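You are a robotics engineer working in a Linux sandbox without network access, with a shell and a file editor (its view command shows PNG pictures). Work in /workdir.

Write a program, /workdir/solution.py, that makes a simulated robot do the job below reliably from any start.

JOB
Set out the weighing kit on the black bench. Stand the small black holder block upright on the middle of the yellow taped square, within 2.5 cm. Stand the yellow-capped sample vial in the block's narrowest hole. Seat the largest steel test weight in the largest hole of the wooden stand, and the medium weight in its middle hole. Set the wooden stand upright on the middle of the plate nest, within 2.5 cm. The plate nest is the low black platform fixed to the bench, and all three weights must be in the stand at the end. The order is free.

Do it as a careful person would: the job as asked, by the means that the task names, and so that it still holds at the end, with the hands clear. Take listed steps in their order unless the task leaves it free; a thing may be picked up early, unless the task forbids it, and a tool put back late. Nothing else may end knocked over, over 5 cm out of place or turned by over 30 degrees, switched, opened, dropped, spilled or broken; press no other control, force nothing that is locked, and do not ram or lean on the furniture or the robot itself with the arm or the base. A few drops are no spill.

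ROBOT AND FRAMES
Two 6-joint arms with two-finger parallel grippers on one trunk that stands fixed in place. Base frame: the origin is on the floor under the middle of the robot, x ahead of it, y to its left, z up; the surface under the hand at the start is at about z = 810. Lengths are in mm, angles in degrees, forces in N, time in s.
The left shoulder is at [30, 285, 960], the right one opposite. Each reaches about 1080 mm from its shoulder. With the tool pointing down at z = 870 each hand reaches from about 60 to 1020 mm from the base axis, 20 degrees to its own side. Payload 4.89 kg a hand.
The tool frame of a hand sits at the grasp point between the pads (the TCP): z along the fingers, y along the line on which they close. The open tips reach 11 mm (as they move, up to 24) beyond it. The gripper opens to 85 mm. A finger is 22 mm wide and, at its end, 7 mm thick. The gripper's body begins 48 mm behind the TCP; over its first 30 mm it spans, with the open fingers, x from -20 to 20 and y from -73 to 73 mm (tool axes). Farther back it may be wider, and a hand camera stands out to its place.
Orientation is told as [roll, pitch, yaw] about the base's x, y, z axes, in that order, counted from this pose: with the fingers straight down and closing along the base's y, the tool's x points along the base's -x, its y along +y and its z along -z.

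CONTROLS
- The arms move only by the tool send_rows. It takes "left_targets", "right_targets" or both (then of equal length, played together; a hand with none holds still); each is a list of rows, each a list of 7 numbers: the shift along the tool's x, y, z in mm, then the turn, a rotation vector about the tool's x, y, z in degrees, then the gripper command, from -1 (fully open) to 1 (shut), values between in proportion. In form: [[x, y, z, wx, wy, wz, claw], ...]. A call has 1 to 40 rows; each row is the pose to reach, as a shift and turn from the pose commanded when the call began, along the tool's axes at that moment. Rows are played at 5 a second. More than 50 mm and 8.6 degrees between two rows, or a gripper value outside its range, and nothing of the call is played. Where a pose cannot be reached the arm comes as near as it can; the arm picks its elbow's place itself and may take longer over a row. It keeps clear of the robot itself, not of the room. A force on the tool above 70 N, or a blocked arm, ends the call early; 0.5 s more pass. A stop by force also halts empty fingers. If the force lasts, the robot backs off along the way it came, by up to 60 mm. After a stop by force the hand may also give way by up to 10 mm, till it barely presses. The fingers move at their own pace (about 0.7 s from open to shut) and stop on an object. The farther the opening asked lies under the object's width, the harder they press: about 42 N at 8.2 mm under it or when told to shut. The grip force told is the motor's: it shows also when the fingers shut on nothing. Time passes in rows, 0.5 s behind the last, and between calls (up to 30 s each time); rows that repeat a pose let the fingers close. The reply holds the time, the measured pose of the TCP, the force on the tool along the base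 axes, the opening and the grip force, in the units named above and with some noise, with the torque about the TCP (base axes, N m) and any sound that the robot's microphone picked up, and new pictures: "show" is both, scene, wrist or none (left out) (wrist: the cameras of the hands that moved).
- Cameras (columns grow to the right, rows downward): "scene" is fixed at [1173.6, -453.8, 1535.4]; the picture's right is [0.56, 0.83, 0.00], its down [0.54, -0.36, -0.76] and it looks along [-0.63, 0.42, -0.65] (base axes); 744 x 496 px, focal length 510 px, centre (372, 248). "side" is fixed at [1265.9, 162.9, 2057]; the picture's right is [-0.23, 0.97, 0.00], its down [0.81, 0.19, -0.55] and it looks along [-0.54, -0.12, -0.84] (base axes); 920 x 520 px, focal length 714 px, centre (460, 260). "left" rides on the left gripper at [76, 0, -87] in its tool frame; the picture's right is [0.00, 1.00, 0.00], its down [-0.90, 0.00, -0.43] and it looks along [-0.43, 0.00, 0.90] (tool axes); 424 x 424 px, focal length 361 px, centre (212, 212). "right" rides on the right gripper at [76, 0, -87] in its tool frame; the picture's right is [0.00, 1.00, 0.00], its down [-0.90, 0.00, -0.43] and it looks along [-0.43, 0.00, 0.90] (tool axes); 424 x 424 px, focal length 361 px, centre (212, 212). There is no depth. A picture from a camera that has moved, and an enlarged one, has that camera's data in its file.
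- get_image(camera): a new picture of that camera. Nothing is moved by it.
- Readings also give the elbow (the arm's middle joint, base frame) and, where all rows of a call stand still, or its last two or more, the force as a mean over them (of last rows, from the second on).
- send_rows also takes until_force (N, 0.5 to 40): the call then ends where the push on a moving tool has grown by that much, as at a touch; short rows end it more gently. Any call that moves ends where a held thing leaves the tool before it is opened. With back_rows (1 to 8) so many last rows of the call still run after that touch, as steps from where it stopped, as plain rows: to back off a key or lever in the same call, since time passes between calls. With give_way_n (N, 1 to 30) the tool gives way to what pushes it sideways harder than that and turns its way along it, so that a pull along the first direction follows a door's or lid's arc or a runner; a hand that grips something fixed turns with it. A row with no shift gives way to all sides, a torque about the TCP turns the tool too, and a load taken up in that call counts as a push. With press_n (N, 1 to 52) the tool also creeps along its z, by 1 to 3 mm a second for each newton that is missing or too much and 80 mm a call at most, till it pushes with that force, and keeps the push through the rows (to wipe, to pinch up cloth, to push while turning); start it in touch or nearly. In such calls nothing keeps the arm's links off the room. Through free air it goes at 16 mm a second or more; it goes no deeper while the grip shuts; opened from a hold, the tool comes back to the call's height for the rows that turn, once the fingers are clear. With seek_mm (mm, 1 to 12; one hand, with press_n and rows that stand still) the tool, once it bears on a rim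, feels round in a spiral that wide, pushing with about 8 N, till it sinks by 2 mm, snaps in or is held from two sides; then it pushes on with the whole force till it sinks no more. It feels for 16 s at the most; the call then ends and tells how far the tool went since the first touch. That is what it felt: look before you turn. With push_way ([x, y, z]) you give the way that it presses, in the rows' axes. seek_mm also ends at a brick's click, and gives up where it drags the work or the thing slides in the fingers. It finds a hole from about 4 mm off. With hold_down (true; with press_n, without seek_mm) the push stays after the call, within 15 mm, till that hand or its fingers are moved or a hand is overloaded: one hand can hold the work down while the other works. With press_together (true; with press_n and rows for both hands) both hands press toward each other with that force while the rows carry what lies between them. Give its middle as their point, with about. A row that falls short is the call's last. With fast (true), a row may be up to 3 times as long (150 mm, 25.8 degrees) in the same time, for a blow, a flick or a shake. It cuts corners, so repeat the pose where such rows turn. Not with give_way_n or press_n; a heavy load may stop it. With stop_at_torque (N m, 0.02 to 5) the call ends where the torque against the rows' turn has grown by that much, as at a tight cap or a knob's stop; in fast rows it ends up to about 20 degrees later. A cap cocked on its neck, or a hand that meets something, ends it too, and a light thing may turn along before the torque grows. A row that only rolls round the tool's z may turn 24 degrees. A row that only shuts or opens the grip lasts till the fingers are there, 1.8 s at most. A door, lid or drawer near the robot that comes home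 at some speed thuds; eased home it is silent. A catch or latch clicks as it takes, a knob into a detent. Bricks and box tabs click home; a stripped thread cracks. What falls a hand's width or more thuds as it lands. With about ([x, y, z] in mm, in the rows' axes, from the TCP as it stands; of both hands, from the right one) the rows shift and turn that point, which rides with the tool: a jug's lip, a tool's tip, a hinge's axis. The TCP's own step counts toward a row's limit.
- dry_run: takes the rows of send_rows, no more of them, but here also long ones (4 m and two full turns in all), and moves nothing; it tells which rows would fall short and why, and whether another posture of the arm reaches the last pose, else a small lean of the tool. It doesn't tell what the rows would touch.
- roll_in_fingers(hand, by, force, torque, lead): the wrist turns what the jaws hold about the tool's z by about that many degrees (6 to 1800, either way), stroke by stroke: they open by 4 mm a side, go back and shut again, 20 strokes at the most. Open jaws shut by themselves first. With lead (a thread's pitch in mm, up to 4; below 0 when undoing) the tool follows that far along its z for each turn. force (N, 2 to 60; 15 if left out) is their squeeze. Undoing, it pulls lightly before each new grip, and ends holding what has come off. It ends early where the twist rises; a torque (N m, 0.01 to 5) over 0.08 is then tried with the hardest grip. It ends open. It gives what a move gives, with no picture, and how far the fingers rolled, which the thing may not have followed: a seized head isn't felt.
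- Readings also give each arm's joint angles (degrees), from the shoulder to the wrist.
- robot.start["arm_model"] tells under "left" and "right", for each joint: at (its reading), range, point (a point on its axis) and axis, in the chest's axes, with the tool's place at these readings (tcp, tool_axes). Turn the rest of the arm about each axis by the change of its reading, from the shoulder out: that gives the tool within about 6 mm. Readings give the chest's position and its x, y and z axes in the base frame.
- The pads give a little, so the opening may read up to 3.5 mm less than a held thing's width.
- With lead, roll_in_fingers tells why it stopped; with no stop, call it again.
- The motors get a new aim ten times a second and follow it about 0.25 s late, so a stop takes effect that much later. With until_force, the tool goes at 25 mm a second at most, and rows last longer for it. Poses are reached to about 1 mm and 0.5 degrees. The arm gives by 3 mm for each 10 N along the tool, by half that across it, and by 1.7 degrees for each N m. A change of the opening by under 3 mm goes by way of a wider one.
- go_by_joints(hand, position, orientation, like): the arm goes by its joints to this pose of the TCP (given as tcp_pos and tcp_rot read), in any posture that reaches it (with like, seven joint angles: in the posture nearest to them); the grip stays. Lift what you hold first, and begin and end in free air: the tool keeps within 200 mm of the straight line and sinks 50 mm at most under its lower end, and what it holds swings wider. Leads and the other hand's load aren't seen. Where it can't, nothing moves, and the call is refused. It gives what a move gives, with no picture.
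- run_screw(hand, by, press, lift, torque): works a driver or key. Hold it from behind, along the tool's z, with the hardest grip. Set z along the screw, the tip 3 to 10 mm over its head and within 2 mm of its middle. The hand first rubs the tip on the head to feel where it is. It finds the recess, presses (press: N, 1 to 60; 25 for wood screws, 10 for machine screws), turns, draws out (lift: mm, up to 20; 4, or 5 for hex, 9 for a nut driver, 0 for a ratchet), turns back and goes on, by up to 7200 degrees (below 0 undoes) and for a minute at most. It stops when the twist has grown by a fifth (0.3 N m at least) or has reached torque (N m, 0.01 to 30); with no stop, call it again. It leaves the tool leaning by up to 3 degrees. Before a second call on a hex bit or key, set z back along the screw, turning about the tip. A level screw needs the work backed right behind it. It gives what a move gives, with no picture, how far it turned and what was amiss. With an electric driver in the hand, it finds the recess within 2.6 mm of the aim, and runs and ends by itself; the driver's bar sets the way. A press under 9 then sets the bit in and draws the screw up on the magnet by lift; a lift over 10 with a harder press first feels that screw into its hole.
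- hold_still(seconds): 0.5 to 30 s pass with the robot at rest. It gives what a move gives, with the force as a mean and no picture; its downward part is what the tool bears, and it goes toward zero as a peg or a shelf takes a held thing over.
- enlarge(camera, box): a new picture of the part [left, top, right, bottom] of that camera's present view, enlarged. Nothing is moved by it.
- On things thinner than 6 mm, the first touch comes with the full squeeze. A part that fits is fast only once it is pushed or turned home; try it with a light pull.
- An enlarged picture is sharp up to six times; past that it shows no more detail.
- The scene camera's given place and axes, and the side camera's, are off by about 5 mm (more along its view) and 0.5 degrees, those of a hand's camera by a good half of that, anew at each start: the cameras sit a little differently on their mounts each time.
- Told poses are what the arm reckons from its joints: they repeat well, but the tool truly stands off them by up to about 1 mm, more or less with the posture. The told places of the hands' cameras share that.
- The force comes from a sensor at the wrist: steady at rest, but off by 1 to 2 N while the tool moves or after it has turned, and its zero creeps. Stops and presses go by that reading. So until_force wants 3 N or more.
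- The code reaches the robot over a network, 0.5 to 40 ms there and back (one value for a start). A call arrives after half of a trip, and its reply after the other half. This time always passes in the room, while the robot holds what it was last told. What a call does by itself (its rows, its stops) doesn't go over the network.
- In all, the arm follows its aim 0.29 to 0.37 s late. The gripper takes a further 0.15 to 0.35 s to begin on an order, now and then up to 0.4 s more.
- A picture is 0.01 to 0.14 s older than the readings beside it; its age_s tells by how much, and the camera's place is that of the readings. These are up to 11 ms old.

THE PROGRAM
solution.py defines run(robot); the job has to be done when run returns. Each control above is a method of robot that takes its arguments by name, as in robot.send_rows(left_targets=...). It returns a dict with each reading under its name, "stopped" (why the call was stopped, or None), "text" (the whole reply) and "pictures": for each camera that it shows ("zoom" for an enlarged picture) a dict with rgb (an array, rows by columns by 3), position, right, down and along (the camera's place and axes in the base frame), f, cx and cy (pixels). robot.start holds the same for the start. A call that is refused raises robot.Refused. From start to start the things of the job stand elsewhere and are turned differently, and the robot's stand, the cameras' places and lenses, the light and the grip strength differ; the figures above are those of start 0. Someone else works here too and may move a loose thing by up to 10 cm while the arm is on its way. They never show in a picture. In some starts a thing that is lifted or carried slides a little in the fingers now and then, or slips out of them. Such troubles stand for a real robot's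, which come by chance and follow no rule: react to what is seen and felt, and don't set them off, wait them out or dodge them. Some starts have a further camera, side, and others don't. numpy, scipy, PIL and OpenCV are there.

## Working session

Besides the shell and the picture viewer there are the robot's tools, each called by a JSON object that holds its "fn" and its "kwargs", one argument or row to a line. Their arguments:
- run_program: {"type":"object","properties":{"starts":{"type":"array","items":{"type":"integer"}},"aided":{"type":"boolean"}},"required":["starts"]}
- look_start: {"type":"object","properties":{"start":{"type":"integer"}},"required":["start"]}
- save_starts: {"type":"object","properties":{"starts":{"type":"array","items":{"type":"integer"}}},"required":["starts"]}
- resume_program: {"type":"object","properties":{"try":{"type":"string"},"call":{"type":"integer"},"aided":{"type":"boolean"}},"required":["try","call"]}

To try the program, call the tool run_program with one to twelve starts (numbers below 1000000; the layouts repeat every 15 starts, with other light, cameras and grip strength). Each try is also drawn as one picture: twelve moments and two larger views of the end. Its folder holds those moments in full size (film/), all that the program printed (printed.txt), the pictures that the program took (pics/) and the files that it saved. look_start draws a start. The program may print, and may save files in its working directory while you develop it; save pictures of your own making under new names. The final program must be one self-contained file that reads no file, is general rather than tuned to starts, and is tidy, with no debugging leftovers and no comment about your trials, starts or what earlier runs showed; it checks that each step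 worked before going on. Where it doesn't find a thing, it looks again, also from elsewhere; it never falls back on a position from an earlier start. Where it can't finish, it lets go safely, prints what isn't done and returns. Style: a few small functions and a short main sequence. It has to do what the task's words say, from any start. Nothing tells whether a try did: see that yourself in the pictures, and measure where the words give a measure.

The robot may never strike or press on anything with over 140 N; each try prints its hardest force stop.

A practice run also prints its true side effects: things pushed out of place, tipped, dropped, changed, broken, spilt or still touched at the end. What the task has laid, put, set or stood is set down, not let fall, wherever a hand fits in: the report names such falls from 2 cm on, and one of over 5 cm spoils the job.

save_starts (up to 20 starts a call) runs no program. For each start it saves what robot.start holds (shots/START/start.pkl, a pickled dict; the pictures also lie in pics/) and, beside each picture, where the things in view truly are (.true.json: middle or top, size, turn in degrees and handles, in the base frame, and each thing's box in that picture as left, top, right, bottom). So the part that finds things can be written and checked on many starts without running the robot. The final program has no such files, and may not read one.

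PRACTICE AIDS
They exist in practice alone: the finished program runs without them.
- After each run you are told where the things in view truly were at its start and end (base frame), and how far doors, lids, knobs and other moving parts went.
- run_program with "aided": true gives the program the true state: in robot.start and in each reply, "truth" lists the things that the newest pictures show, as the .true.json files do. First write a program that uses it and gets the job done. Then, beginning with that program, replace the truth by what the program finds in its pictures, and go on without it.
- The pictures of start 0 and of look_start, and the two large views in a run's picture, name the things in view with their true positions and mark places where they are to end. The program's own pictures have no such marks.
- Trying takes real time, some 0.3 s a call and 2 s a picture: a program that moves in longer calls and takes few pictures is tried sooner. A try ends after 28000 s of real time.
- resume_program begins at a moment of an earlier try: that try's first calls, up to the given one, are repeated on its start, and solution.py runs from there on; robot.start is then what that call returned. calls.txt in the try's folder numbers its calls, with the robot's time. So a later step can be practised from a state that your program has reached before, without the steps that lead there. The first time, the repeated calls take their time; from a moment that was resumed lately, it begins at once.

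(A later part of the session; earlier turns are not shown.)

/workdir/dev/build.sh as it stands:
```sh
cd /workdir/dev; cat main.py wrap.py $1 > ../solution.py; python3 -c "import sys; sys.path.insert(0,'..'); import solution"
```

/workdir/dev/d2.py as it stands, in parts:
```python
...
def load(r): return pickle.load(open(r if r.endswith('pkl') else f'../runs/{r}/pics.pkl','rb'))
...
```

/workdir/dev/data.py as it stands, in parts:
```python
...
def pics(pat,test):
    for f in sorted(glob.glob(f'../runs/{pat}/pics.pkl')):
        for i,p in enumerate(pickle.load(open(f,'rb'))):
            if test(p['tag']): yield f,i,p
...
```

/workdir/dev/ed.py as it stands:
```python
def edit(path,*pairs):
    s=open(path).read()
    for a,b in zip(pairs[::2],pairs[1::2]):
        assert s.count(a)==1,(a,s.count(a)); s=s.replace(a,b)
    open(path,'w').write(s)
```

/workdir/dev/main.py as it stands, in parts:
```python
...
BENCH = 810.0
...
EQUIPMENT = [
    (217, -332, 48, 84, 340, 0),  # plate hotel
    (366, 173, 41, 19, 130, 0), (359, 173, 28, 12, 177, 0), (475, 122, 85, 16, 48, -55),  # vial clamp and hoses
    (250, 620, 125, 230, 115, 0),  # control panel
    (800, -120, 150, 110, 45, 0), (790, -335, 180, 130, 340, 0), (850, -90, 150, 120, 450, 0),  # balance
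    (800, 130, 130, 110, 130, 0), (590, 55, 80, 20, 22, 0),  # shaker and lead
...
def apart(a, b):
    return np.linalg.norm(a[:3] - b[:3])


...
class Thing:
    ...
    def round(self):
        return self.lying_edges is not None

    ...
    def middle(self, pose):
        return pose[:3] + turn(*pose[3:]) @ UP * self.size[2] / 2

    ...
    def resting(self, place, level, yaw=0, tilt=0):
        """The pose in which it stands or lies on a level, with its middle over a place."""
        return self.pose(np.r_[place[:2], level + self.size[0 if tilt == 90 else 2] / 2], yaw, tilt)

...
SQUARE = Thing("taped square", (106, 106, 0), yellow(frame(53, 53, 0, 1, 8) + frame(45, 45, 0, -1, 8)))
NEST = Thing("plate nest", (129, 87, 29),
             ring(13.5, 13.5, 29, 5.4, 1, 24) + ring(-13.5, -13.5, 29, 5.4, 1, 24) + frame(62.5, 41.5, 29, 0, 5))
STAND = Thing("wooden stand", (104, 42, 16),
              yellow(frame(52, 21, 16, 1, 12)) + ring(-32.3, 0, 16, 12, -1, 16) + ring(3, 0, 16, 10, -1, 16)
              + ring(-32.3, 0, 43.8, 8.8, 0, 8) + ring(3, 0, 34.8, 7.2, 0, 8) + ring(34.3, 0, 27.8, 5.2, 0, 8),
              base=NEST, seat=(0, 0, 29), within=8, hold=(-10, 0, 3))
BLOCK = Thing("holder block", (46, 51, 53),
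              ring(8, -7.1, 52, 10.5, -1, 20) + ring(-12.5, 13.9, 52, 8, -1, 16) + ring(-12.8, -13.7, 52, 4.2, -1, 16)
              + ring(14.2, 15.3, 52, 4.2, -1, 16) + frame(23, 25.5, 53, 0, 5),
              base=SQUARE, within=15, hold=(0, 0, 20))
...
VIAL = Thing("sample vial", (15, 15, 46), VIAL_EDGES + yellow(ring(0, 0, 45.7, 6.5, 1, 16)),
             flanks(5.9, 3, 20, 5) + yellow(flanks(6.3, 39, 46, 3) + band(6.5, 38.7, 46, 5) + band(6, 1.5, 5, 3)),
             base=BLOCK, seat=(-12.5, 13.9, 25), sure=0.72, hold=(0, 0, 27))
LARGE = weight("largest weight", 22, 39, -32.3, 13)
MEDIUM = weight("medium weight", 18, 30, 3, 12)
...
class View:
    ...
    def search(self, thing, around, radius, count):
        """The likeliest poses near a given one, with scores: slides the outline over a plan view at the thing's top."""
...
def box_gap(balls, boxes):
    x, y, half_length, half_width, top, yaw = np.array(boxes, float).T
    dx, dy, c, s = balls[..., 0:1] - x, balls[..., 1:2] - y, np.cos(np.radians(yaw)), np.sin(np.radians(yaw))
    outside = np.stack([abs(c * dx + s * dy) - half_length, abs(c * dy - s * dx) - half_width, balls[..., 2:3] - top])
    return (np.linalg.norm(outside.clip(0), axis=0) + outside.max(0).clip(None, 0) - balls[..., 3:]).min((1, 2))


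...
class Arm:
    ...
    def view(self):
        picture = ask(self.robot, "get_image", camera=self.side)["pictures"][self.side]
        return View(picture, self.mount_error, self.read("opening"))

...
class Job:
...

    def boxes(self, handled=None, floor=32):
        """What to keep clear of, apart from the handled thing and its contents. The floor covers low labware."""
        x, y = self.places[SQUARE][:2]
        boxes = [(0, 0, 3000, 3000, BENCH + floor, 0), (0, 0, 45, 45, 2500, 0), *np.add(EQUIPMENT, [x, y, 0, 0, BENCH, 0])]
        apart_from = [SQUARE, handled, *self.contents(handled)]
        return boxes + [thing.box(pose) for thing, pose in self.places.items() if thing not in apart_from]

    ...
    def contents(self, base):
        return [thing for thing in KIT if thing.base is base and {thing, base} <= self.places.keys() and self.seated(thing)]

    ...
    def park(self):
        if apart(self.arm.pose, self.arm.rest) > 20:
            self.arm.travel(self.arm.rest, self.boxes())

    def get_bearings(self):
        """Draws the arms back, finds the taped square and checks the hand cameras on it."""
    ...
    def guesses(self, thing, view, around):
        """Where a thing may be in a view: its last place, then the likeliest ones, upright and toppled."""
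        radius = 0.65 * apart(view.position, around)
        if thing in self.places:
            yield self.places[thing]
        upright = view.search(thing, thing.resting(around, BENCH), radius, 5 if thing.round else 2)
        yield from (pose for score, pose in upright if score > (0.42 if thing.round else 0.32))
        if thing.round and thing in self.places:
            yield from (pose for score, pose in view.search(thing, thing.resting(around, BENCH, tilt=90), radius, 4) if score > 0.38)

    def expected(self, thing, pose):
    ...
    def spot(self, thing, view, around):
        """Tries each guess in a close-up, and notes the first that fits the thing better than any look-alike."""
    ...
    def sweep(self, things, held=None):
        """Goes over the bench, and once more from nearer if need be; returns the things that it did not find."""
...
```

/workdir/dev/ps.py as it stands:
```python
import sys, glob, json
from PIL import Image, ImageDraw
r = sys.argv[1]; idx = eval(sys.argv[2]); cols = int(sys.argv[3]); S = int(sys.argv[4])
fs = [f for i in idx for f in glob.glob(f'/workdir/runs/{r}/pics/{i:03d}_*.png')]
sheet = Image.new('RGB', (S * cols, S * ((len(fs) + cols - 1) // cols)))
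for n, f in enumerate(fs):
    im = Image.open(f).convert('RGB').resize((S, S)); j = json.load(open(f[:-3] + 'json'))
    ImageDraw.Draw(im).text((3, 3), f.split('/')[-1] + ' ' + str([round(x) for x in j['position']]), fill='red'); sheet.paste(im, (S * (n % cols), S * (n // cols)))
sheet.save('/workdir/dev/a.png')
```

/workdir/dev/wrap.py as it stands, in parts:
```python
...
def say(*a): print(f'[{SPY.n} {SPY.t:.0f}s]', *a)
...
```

View /workdir/dev/a.png

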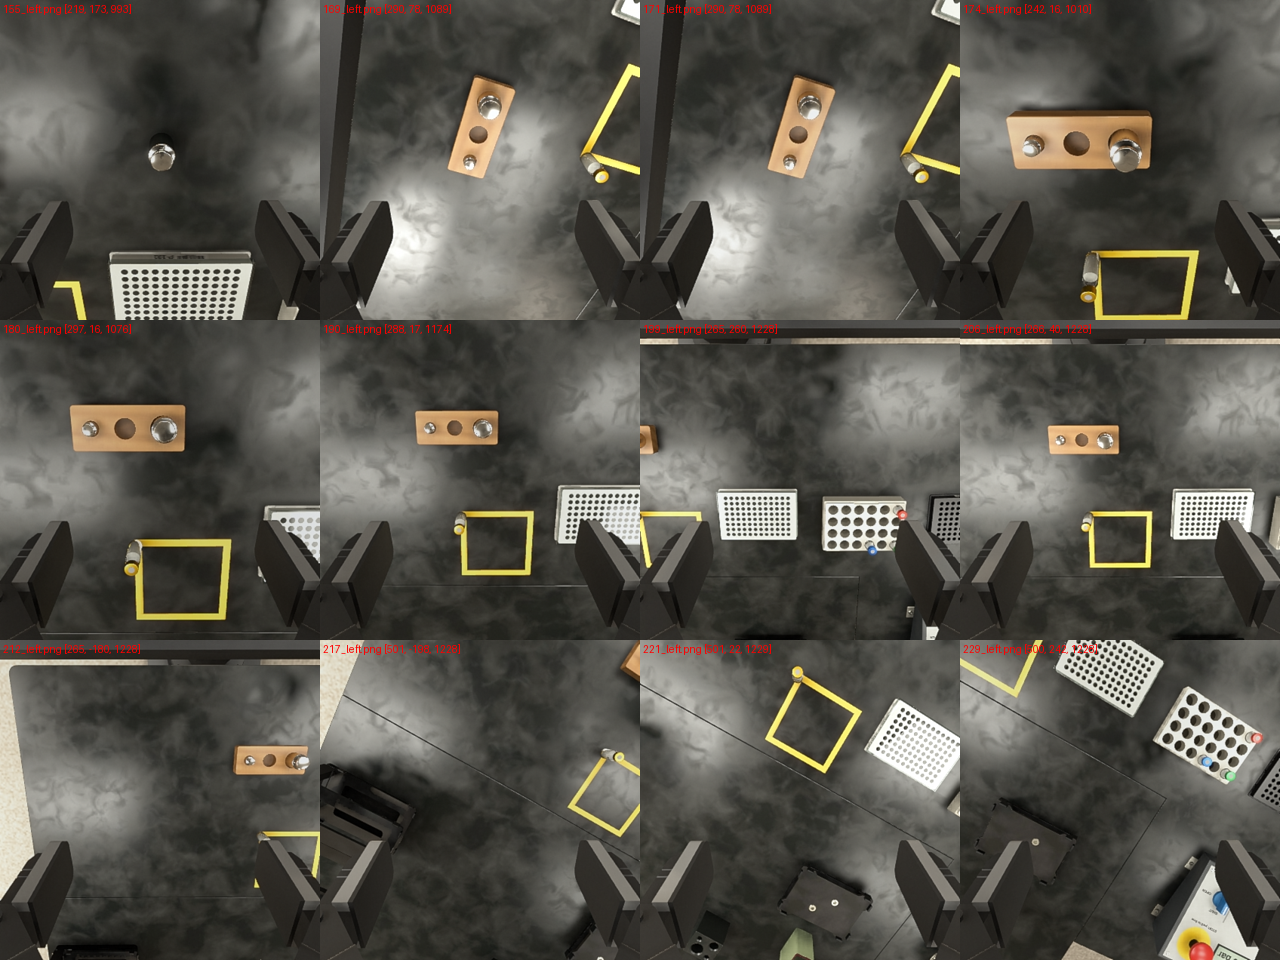

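```bash
cd /workdir; python3 - <<'E'
import glob, json
fs = sorted(glob.glob('runs/030_start201/pics/*.json'), key=lambda f:int(f.split('/')[-1].split('_')[0]))
prev=None; out=[]
for f in fs:
    n=int(f.split('/')[-1].split('_')[0]); j=json.load(open(f))
    if 'zoom' not in f and n>230: out.append(f"{n}{f.split('_')[-1][0]}:{round(j['position'][0])},{round(j['position'][1])},{round(j['position'][2])}")
print(' '.join(out))
E
```

```text
237l:720,241,1228 245l:735,8,1229 252l:752,-72,1216 259l:858,2,1174 262l:908,134,1216 273l:909,353,1217 281r:206,-359,1108 288r:206,-159,1108 296r:207,41,1110 304r:207,240,1107 312l:206,440,1109 318l:396,439,1109 328l:395,240,1108 337l:396,40,1109 344l:396,-161,1108 348l:404,-378,1109 352l:558,-340,1100 355l:620,-183,1108 365l:620,-183,1108 378l:751,-159,1036 391l:604,-243,1158 404l:335,242,1228 411l:337,30,1229 418l:338,-189,1229 424l:569,-190,1227 428l:551,8,1228 435l:551,228,1228 442l:772,228,1228 450l:771,7,1228 455l:698,-86,1215 468l:857,1,1174 473l:909,133,1216 482l:908,354,1215 494r:207,-358,1108 500r:206,-160,1109 509r:207,41,1108 517r:207,241,1108 525l:206,440,1108 531l:397,439,1109 541l:395,240,1109 549l:396,40,1110 556l:397,-160,1108 562l:404,-379,1109 565l:558,-340,1099 570l:619,-183,1108 582l:620,17,1108 586l:620,217,1109 594l:620,417,1109 605l:840,417,1110 610l:838,216,1108 615l:852,13,1108 620l:853,-82,1100 626r:835,-340,1108 628r:998,-413,1100 633l:998,95,1099 635l:997,295,1100 637l:999,495,1100 639l:999,494,1100 642r:295,-14,1058 644r:295,-14,1058 646r:295,-14,1058 650l:317,72,983 667l:741,288,1011 669l:741,288,1011 671l:909,67,1058 675l:888,27,1018 691l:486,10,1017 693l:486,10,1017 698r:392,-66,1007 707r:454,2,1070 723r:433,2,1034 725r:433,2,1034 728r:433,2,1034 730r:744,224,1087 732r:744,224,1087 734r:743,225,1087 736r:743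,225,1087 744r:744,221,1094 751l:707,199,1193 755l:266,260,1229 761l:266,39,1228 769l:266,-180,1229 773l:500,-198,1229 775l:500,22,1229 786l:500,242,1228 795l:721,241,1227 806l:736,8,1229 815l:753,-72,1216 821l:858,2,1174 826l:909,133,1215 835l:908,353,1216 844r:206,-360,1108 850r:206,-158,1107 857r:208,40,1110 864r:206,241,1108 872l:206,440,1109 878l:397,439,1108 887l:395,239,1109 895l:396,40,1108 904l:397,-160,1110 906l:405,-379,1109 909l:557,-339,1101 912l:619,-184,1108 923l:619,17,1109 930l:620,217,1109 939l:620,418,1108 950l:840,417,1109 954l:839,217,1109 957l:839,217,1110 959l:839,217,1109 961l:839,217,1109 963l:839,217,1109 965l:839,217,1109 967l:839,217,1109 969l:839,217,1109 971l:839,217,1109 973l:839,217,1109 975l:839,217,1109 977l:726,184,1089 979l:726,184,1089 981l:726,184,1089 983l:726,184,1089 985l:484,21,1058 987l:484,21,1058 989l:484,21,1058
```

```bash
cd /workdir; python3 dev/ps.py 030_start201 "[355,362,363,364,954,955,956,958]" 4 320
```

```text
(no output)
```

View /workdir/dev/a.png

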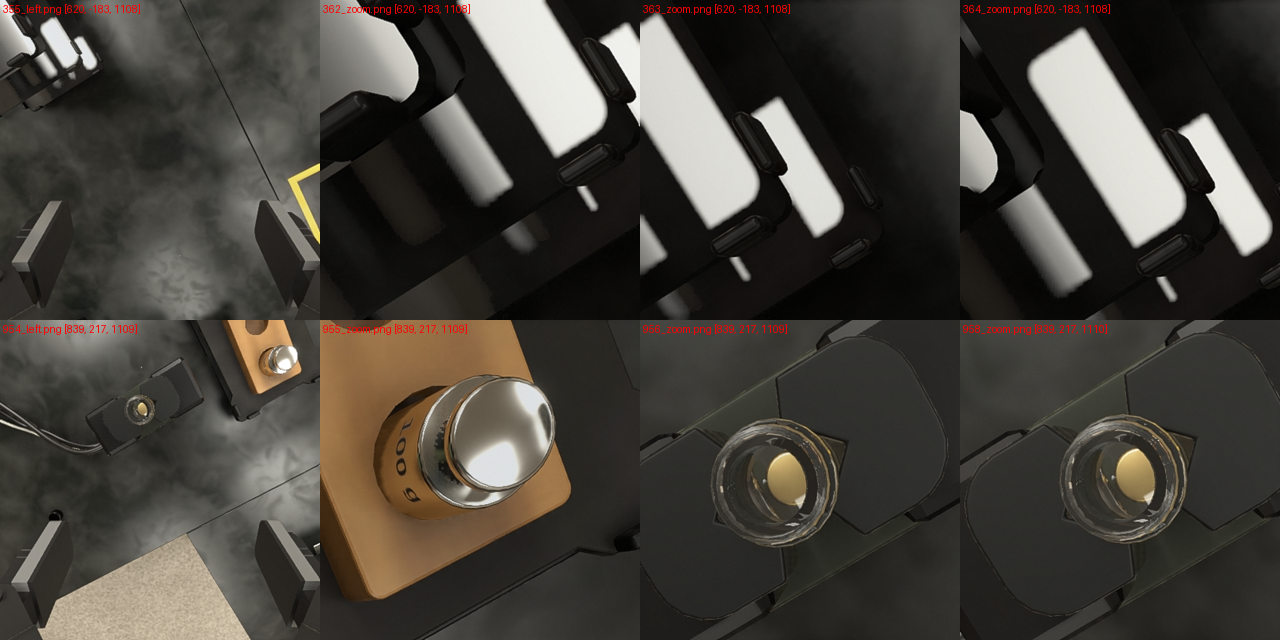

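```bash
cd /workdir/dev; rm -rf ../runs/030_start201/pics; cp main.py main_v5.py; python3 - <<'E'
from ed import edit
edit('main.py',
"""    def boxes(self, handled=None, floor=32):
        \"\"\"What to keep clear of, apart from the handled thing and its contents. The floor covers low labware.\"\"\"
        x, y = self.places[SQUARE][:2]
        boxes = [(0, 0, 3000, 3000, BENCH + floor, 0), (0, 0, 45, 45, 2500, 0), *np.add(EQUIPMENT, [x, y, 0, 0, BENCH, 0])]
""",
"""    def equipment(self):
        return np.add(EQUIPMENT, [*self.places[SQUARE][:2], 0, 0, BENCH, 0])

    def boxes(self, handled=None, floor=32):
        \"\"\"What to keep clear of, apart from the handled thing and its contents. The floor covers low labware.\"\"\"
        boxes = [(0, 0, 3000, 3000, BENCH + floor, 0), (0, 0, 45, 45, 2500, 0), *self.equipment()]
""",
"""        \"\"\"Where a thing may be in a view: its last place, then the likeliest ones, upright and toppled.\"\"\"
        radius = 0.65 * apart(view.position, around)
        if thing in self.places:
            yield self.places[thing]
        upright = view.search(thing, thing.resting(around, BENCH), radius, 5 if thing.round else 2)
        yield from (pose for score, pose in upright if score > (0.42 if thing.round else 0.32))
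        if thing.round and thing in self.places:
            yield from (pose for score, pose in view.search(thing, thing.resting(around, BENCH, tilt=90), radius, 4) if score > 0.38)
""",
"""        \"\"\"Where a thing may be in a view: its last place, then the likeliest ones that no equipment hides, upright and toppled.\"\"\"
        def likely(tilt, count, least):
            for score, pose in view.search(thing, thing.resting(around, BENCH, 0, tilt), 0.65 * apart(view.position, around), count):
                sight = np.linspace([*view.position, 0], [*thing.middle(pose), 0], 60)
                if score > least and box_gap(sight[None], self.equipment()) > -3:
                    yield pose

        if thing in self.places:
            yield self.places[thing]
        yield from likely(0, 5, 0.42) if thing.round else likely(0, 2, 0.32)
        if thing.round and thing in self.places:
            yield from likely(90, 4, 0.38)
""")
E
cat > fp.py <<'E'

# ======== false-match test: full sweeps that never stop at a match
def _run(robot):
    j = Job(robot); j.get_bearings(); j.sweep([STAND, NEST, BLOCK, VIAL, LARGE, MEDIUM])
    real = dict(j.places); spot = Job.spot
    def never(j, t, view, around):
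        j.places[t] = np.array([-900., 0, BENCH, 0, 0]); j.origins[t] = 0
        if spot(j, t, view, around):
            d = apart(j.places[t], real[t]); say('HIT' if d < 8 else 'FALSE', t.name, j.places[t], 'rel', (j.places[t] - real[SQUARE])[:2], 'real', real[t], 'pic', len(SPY.pics) - 1)
            if d >= 8: KEEP.append(SPY.pics[-1])
        j.places.update(real); SPY.pics[:] = KEEP; SPY.n = 0
        return False
    Job.spot = never
    j.sweep([LARGE, MEDIUM, VIAL, BLOCK]); j.park()
KEEP = []
E
sh build.sh fp.py
```

```text
(no output)
```

{"fn": "run_program", "kwargs": {
  "starts": [201,57,58,59,60,62],
  "aided": true
}}

```text
start 201: the program ran to its end; ended at 382 s after 341 calls; force stops 0; side effects: none; picture: runs/032_start201/film.png
truly, at the start (base frame, mm): vial holder block middle [890.0, 58.0, 836.0], turned -5.0 degrees; yellow taped square top [492.0, 40.0, 810.0], turned -90.0 degrees; sample vial middle [446.0, -12.0, 833.0], turned 93.0 degrees; holder block narrow hole top [879.0, 72.0, 835.0], turned -5.0 degrees; hundred gram test weight middle [363.0, -173.0, 829.0], turned 95.0 degrees; 100 gram hole of the stand top [318.0, 18.0, 816.0], turned -90.0 degrees; fifty gram test weight middle [295.0, 173.0, 825.0], turned 134.0 degrees; 50 gram hole of the stand top [318.0, -17.0, 816.0], turned -90.0 degrees; test weight stand middle [318.0, -14.0, 818.0], turned -90.0 degrees; plate nest top [735.0, 203.0, 839.0], turned -90.0 degrees; sample vial middle [485.0, 370.0, 836.0], turned -71.0 degrees; microplate lid middle [442.0, 190.0, 823.0], turned -90.0 degrees; microplate middle [442.0, 190.0, 817.0], turned -90.0 degrees; vial rack middle [455.0, 360.0, 824.0], turned -90.0 degrees; sample vial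 middle [485.0, 410.0, 836.0], turned -102.0 degrees; sample vial middle [425.0, 410.0, 836.0], turned -104.0 degrees
truly, at the end (base frame, mm): vial holder block middle [890.0, 58.0, 836.0], turned -5.0 degrees; yellow taped square top [492.0, 40.0, 810.0], turned -90.0 degrees; sample vial middle [446.0, -12.0, 833.0], turned 93.0 degrees; holder block narrow hole top [879.0, 72.0, 835.0], turned -5.0 degrees; hundred gram test weight middle [363.0, -173.0, 829.0], turned 95.0 degrees; 100 gram hole of the stand top [318.0, 18.0, 816.0], turned -90.0 degrees; fifty gram test weight middle [295.0, 173.0, 825.0], turned 134.0 degrees; 50 gram hole of the stand top [318.0, -17.0, 816.0], turned -90.0 degrees; test weight stand middle [318.0, -14.0, 818.0], turned -90.0 degrees; plate nest top [735.0, 203.0, 839.0], turned -90.0 degrees
truly, parts that move: front clamp jaw slides from -1 (shut) to 3 (open) mm: -1.1 at the start, -1.1 to -1.1 on the way, -1.1 at the end; rear clamp jaw slides from -1 (shut) to 3 (open) mm: -1.1 at the start, -1.1 to -1.1 on the way, -1.1 at the end; emergency stop slides from 0 (shut) to 6 (open) mm: 0 at the start, 0 to 0 on the way, 0 at the end; clamp valve turns from 0 (shut) to 90 (open) degrees: 0 at the start, 0 to 0 on the way, 0 at the end; air pump switch turns from 0 (shut) to 90 (open) degrees: 0 at the start, 0 to 0 on the way, 0 at the end; shaker heat dial turns from -60 (shut) to 60 (open) degrees: -60 at the start, -60 to -60 on the way, -60 at the end; shaker run key slides from 0 (shut) to 2 (open) mm: -0 at the start, -0 to -0 on the way, -0 at the end

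start 57: the program ran to its end; ended at 425 s after 334 calls; force stops 0; side effects: none; picture: runs/032_start57/film.png
truly, at the start (base frame, mm): vial holder block middle [901.0, -91.0, 836.0], turned -84.0 degrees; yellow taped square top [492.0, -60.0, 810.0], turned -90.0 degrees; sample vial middle [217.0, -226.0, 833.0], turned -24.0 degrees; holder block narrow hole top [913.0, -77.0, 835.0], turned -84.0 degrees; hundred gram test weight middle [422.0, -217.0, 829.0], turned 71.0 degrees; 100 gram hole of the stand top [228.0, -70.0, 816.0], turned -90.0 degrees; fifty gram test weight middle [240.0, -21.0, 825.0], turned -25.0 degrees; 50 gram hole of the stand top [228.0, -105.0, 816.0], turned -90.0 degrees; test weight stand middle [228.0, -102.0, 818.0], turned -90.0 degrees; plate nest top [735.0, 103.0, 839.0], turned -90.0 degrees; microplate lid middle [432.0, 90.0, 823.0], turned -90.0 degrees; microplate middle [432.0, 90.0, 817.0], turned -90.0 degrees; sample vial middle [475.0, 270.0, 836.0], turned -71.0 degrees; vial rack middle [445.0, 260.0, 824.0], turned -90.0 degrees; sample vial middle [475.0, 310.0, 836.0], turned -102.0 degrees; sample vial middle [415.0, 310.0, 836.0], turned -104.0 degrees
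truly, at the end (base frame, mm): vial holder block middle [901.0, -91.0, 836.0], turned -84.0 degrees; yellow taped square top [492.0, -60.0, 810.0], turned -90.0 degrees; sample vial middle [217.0, -226.0, 833.0], turned -24.0 degrees; holder block narrow hole top [913.0, -77.0, 835.0], turned -84.0 degrees; hundred gram test weight middle [422.0, -217.0, 829.0], turned 71.0 degrees; 100 gram hole of the stand top [228.0, -70.0, 816.0], turned -90.0 degrees; fifty gram test weight middle [240.0, -21.0, 825.0], turned -25.0 degrees; 50 gram hole of the stand top [228.0, -105.0, 816.0], turned -90.0 degrees; test weight stand middle [228.0, -102.0, 818.0], turned -90.0 degrees; plate nest top [735.0, 103.0, 839.0], turned -90.0 degrees
truly, parts that move: front clamp jaw slides from -1 (shut) to 3 (open) mm: -1.1 at the start, -1.1 to -1.1 on the way, -1.1 at the end; rear clamp jaw slides from -1 (shut) to 3 (open) mm: -1.1 at the start, -1.1 to -1.1 on the way, -1.1 at the end; emergency stop slides from 0 (shut) to 6 (open) mm: 0 at the start, 0 to 0 on the way, 0 at the end; clamp valve turns from 0 (shut) to 90 (open) degrees: 0 at the start, 0 to 0 on the way, 0 at the end; balance calibrate key slides from 0 (shut) to 2 (open) mm: -0 at the start, -0 to -0 on the way, -0 at the end; balance tare key slides from 0 (shut) to 2 (open) mm: -0 at the start, -0 to -0 on the way, -0 at the end; air pump switch turns from 0 (shut) to 90 (open) degrees: 0 at the start, 0 to 0 on the way, 0 at the end; shaker heat dial turns from -60 (shut) to 60 (open) degrees: -60 at the start, -60 to -60 on the way, -60 at the end

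start 58: the program ran to its end; ended at 405 s after 319 calls; force stops 0; side effects: none; picture: runs/032_start58/film.png
truly, at the start (base frame, mm): vial holder block middle [774.0, -102.0, 836.0], turned 114.0 degrees; yellow taped square top [492.0, -10.0, 810.0], turned -90.0 degrees; sample vial middle [603.0, -110.0, 833.0], turned -19.0 degrees; holder block narrow hole top [767.0, -119.0, 835.0], turned 114.0 degrees; hundred gram test weight middle [287.0, -32.0, 829.0], turned 162.0 degrees; 100 gram hole of the stand top [226.0, 87.0, 816.0], turned -90.0 degrees; fifty gram test weight middle [253.0, 190.0, 825.0], turned 62.0 degrees; 50 gram hole of the stand top [226.0, 52.0, 816.0], turned -90.0 degrees; test weight stand middle [226.0, 55.0, 818.0], turned -90.0 degrees; plate nest top [735.0, 153.0, 839.0], turned -90.0 degrees; sample vial middle [482.0, 320.0, 836.0], turned -71.0 degrees; sample vial middle [482.0, 360.0, 836.0], turned -102.0 degrees; vial rack middle [452.0, 310.0, 824.0], turned -90.0 degrees; sample vial middle [422.0, 360.0, 836.0], turned -104.0 degrees; microplate lid middle [439.0, 140.0, 823.0], turned -90.0 degrees; microplate middle [439.0, 140.0, 817.0], turned -90.0 degrees
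truly, at the end (base frame, mm): vial holder block middle [774.0, -102.0, 836.0], turned 114.0 degrees; yellow taped square top [492.0, -10.0, 810.0], turned -90.0 degrees; sample vial middle [603.0, -110.0, 833.0], turned -19.0 degrees; holder block narrow hole top [767.0, -119.0, 835.0], turned 114.0 degrees; hundred gram test weight middle [287.0, -32.0, 829.0], turned 162.0 degrees; 100 gram hole of the stand top [226.0, 87.0, 816.0], turned -90.0 degrees; fifty gram test weight middle [253.0, 190.0, 825.0], turned 62.0 degrees; 50 gram hole of the stand top [226.0, 52.0, 816.0], turned -90.0 degrees; test weight stand middle [226.0, 55.0, 818.0], turned -90.0 degrees; plate nest top [735.0, 153.0, 839.0], turned -90.0 degrees
truly, parts that move: front clamp jaw slides from -1 (shut) to 3 (open) mm: -1.1 at the start, -1.1 to -1.1 on the way, -1.1 at the end; rear clamp jaw slides from -1 (shut) to 3 (open) mm: -1.1 at the start, -1.1 to -1.1 on the way, -1.1 at the end; emergency stop slides from 0 (shut) to 6 (open) mm: 0 at the start, 0 to 0 on the way, 0 at the end; clamp valve turns from 0 (shut) to 90 (open) degrees: 0 at the start, 0 to 0 on the way, 0 at the end; balance power key slides from 0 (shut) to 2 (open) mm: -0 at the start, -0 to -0 on the way, -0 at the end; air pump switch turns from 0 (shut) to 90 (open) degrees: 0 at the start, 0 to 0 on the way, 0 at the end; shaker heat dial turns from -60 (shut) to 60 (open) degrees: -60 at the start, -60 to -60 on the way, -60 at the end

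start 59: the program ran to its end; ended at 401 s after 325 calls; force stops 0; side effects: none; picture: runs/032_start59/film.png
truly, at the start (base frame, mm): vial holder block middle [944.0, -38.0, 836.0], turned 82.0 degrees; yellow taped square top [492.0, -10.0, 810.0], turned -90.0 degrees; sample vial middle [584.0, -301.0, 833.0], turned -152.0 degrees; holder block narrow hole top [929.0, -49.0, 835.0], turned 82.0 degrees; hundred gram test weight middle [370.0, -180.0, 829.0], turned -163.0 degrees; 100 gram hole of the stand top [351.0, -10.0, 816.0], turned -90.0 degrees; fifty gram test weight middle [227.0, 155.0, 825.0], turned 125.0 degrees; 50 gram hole of the stand top [351.0, -45.0, 816.0], turned -90.0 degrees; test weight stand middle [351.0, -42.0, 818.0], turned -90.0 degrees; plate nest top [734.0, 154.0, 839.0], turned -90.0 degrees; microplate lid middle [372.0, 140.0, 823.0], turned -90.0 degrees; glass vial middle [851.0, 163.0, 962.0], turned -60.0 degrees; front clamp jaw middle [830.0, 163.0, 925.0], slid to -1.1 (shut -1.0, open 3.0); microplate middle [372.0, 140.0, 817.0], turned -90.0 degrees; sample vial middle [415.0, 320.0, 836.0], turned -71.0 degrees; vial rack middle [385.0, 310.0, 824.0], turned -90.0 degrees
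truly, at the end (base frame, mm): vial holder block middle [944.0, -38.0, 836.0], turned 82.0 degrees; yellow taped square top [492.0, -10.0, 810.0], turned -90.0 degrees; sample vial middle [584.0, -301.0, 833.0], turned -152.0 degrees; holder block narrow hole top [929.0, -49.0, 835.0], turned 82.0 degrees; hundred gram test weight middle [370.0, -180.0, 829.0], turned -163.0 degrees; 100 gram hole of the stand top [351.0, -10.0, 816.0], turned -90.0 degrees; fifty gram test weight middle [227.0, 155.0, 825.0], turned 125.0 degrees; 50 gram hole of the stand top [351.0, -45.0, 816.0], turned -90.0 degrees; test weight stand middle [351.0, -42.0, 818.0], turned -90.0 degrees; plate nest top [734.0, 154.0, 839.0], turned -90.0 degrees
truly, parts that move: front clamp jaw slides from -1 (shut) to 3 (open) mm: -1.1 at the start, -1.1 to -1.1 on the way, -1.1 at the end; rear clamp jaw slides from -1 (shut) to 3 (open) mm: -1.1 at the start, -1.1 to -1.1 on the way, -1.1 at the end; emergency stop slides from 0 (shut) to 6 (open) mm: 0 at the start, 0 to 0 on the way, 0 at the end; clamp valve turns from 0 (shut) to 90 (open) degrees: 0 at the start, 0 to 0 on the way, 0 at the end; air pump switch turns from 0 (shut) to 90 (open) degrees: 0 at the start, 0 to 0 on the way, 0 at the end; shaker heat dial turns from -60 (shut) to 60 (open) degrees: -60 at the start, -60 to -60 on the way, -60 at the end; shaker run key slides from 0 (shut) to 2 (open) mm: -0 at the start, -0 to -0 on the way, -0 at the end

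start 60: the program ran to its end; ended at 400 s after 296 calls; force stops 0; side effects: none; picture: runs/032_start60/film.png
truly, at the start (base frame, mm): vial holder block middle [918.0, -108.0, 836.0], turned 175.0 degrees; yellow taped square top [492.0, -60.0, 810.0], turned -90.0 degrees; sample vial middle [503.0, -148.0, 833.0], turned -126.0 degrees; holder block narrow hole top [929.0, -123.0, 835.0], turned 175.0 degrees; hundred gram test weight middle [427.0, -66.0, 829.0], turned 64.0 degrees; 100 gram hole of the stand top [244.0, 50.0, 816.0], turned -90.0 degrees; fifty gram test weight middle [266.0, 254.0, 825.0], turned -52.0 degrees; 50 gram hole of the stand top [244.0, 15.0, 816.0], turned -90.0 degrees; test weight stand middle [244.0, 18.0, 818.0], turned -90.0 degrees; plate nest top [735.0, 103.0, 839.0], turned -90.0 degrees; sample vial middle [400.0, 270.0, 836.0], turned -71.0 degrees; sample vial middle [400.0, 310.0, 836.0], turned -102.0 degrees; vial rack middle [370.0, 260.0, 824.0], turned -90.0 degrees; sample vial middle [340.0, 310.0, 836.0], turned -104.0 degrees; microplate lid middle [357.0, 90.0, 823.0], turned -90.0 degrees; clamp valve middle [655.0, 418.0, 862.0], turned to 0.0 degrees (shut 0.0, open 90.0)
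truly, at the end (base frame, mm): vial holder block middle [918.0, -108.0, 836.0], turned 175.0 degrees; yellow taped square top [492.0, -60.0, 810.0], turned -90.0 degrees; sample vial middle [503.0, -148.0, 833.0], turned -126.0 degrees; holder block narrow hole top [929.0, -123.0, 835.0], turned 175.0 degrees; hundred gram test weight middle [427.0, -66.0, 829.0], turned 64.0 degrees; 100 gram hole of the stand top [244.0, 50.0, 816.0], turned -90.0 degrees; fifty gram test weight middle [266.0, 254.0, 825.0], turned -52.0 degrees; 50 gram hole of the stand top [244.0, 15.0, 816.0], turned -90.0 degrees; test weight stand middle [244.0, 18.0, 818.0], turned -90.0 degrees; plate nest top [735.0, 103.0, 839.0], turned -90.0 degrees
truly, parts that move: clamp valve turns from 0 (shut) to 90 (open) degrees: 0 at the start, 0 to 0 on the way, 0 at the end; front clamp jaw slides from -1 (shut) to 3 (open) mm: -1.1 at the start, -1.1 to -1.1 on the way, -1.1 at the end; rear clamp jaw slides from -1 (shut) to 3 (open) mm: -1.1 at the start, -1.1 to -1.1 on the way, -1.1 at the end; emergency stop slides from 0 (shut) to 6 (open) mm: 0 at the start, 0 to 0 on the way, 0 at the end; balance calibrate key slides from 0 (shut) to 2 (open) mm: -0 at the start, -0 to -0 on the way, -0 at the end; balance tare key slides from 0 (shut) to 2 (open) mm: -0 at the start, -0 to -0 on the way, -0 at the end; balance power key slides from 0 (shut) to 2 (open) mm: -0 at the start, -0 to -0 on the way, -0 at the end; air pump switch turns from 0 (shut) to 90 (open) degrees: 0 at the start, 0 to 0 on the way, 0 at the end

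start 62: the program ran to its end; ended at 389 s after 329 calls; force stops 0; side effects: none; picture: runs/032_start62/film.png
truly, at the start (base frame, mm): vial holder block middle [819.0, 8.0, 836.0], turned -56.0 degrees; yellow taped square top [492.0, 40.0, 810.0], turned -90.0 degrees; sample vial middle [284.0, -244.0, 833.0], turned 163.0 degrees; holder block narrow hole top [823.0, 26.0, 835.0], turned -56.0 degrees; hundred gram test weight middle [429.0, -1.0, 829.0], turned 160.0 degrees; 100 gram hole of the stand top [253.0, 97.0, 816.0], turned -90.0 degrees; fifty gram test weight middle [262.0, 246.0, 825.0], turned 141.0 degrees; 50 gram hole of the stand top [253.0, 62.0, 816.0], turned -90.0 degrees; test weight stand middle [253.0, 65.0, 818.0], turned -90.0 degrees; plate nest top [734.0, 204.0, 839.0], turned -90.0 degrees; sample vial middle [480.0, 370.0, 836.0], turned -71.0 degrees; microplate lid middle [437.0, 190.0, 823.0], turned -90.0 degrees; microplate middle [437.0, 190.0, 817.0], turned -90.0 degrees; vial rack middle [450.0, 360.0, 824.0], turned -90.0 degrees; sample vial middle [480.0, 410.0, 836.0], turned -102.0 degrees; sample vial middle [420.0, 410.0, 836.0], turned -104.0 degrees
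truly, at the end (base frame, mm): vial holder block middle [819.0, 8.0, 836.0], turned -56.0 degrees; yellow taped square top [492.0, 40.0, 810.0], turned -90.0 degrees; sample vial middle [284.0, -244.0, 833.0], turned 163.0 degrees; holder block narrow hole top [823.0, 26.0, 835.0], turned -56.0 degrees; hundred gram test weight middle [429.0, -1.0, 829.0], turned 160.0 degrees; 100 gram hole of the stand top [253.0, 97.0, 816.0], turned -90.0 degrees; fifty gram test weight middle [262.0, 246.0, 825.0], turned 141.0 degrees; 50 gram hole of the stand top [253.0, 62.0, 816.0], turned -90.0 degrees; test weight stand middle [253.0, 65.0, 818.0], turned -90.0 degrees; plate nest top [734.0, 204.0, 839.0], turned -90.0 degrees
truly, parts that move: front clamp jaw slides from -1 (shut) to 3 (open) mm: -1.1 at the start, -1.1 to -1.1 on the way, -1.1 at the end; rear clamp jaw slides from -1 (shut) to 3 (open) mm: -1.1 at the start, -1.1 to -1.1 on the way, -1.1 at the end; emergency stop slides from 0 (shut) to 6 (open) mm: 0 at the start, 0 to 0 on the way, 0 at the end; clamp valve turns from 0 (shut) to 90 (open) degrees: 0 at the start, 0 to 0 on the way, 0 at the end; air pump switch turns from 0 (shut) to 90 (open) degrees: 0 at the start, 0 to 0 on the way, 0 at the end; shaker heat dial turns from -60 (shut) to 60 (open) degrees: -60 at the start, -60 to -60 on the way, -60 at the end; balance calibrate key slides from 0 (shut) to 2 (open) mm: -0 at the start, -0 to -0 on the way, -0 at the end
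```

```bash
cd /workdir; rm -rf runs/032*/pics; for d in runs/032_*; do echo $d $(grep HIT $d/printed.txt | awk '{print $4}' | sort | uniq -c | tr -s ' \n' ' '); grep -E 'FALSE|CRASH' $d/printed.txt | tr -s ' ' | cut -c1-150; done
```

```text
runs/032_start201 4 holder 4 largest 4 medium 4 sample
[4 197s] FALSE largest weight [414. 255.5 821. 271.9 90. ] rel [-78.6 215.4] real [ 363.7 -172.8 810. 0. 0. ] pic 2
runs/032_start57 3 holder 4 largest 3 medium 2 sample
runs/032_start58 4 holder 4 largest 3 medium 6 sample
runs/032_start59 5 holder 4 largest 3 medium 2 sample
[2 221s] FALSE holder block [376.6 267.8 812.5 181.3 0. ] rel [-117.2 277.8] real [944.6 -39.1 810. 81.9 0. ] pic 1
[1 260s] FALSE medium weight [ 370.4 -180. 840. 0. 180. ] rel [-123.4 -170. ] real [228.9 155.4 810. 0. 0. ] pic 1
runs/032_start60 4 holder 5 largest 3 medium 4 sample
[1 312s] FALSE holder block [ 911.6 -106.8 813.9 174.1 0. ] rel [419.8 -45.3] real [ 918.8 -107.3 810. 174.6 0. ] pic 0
runs/032_start62 6 holder 5 largest 1 medium 2 sample
[1 249s] FALSE medium weight [430.1 -2.5 840. 0. 180. ] rel [-61.6 -43.1] real [261.4 246.4 810. 0. 0. ] pic 0
```

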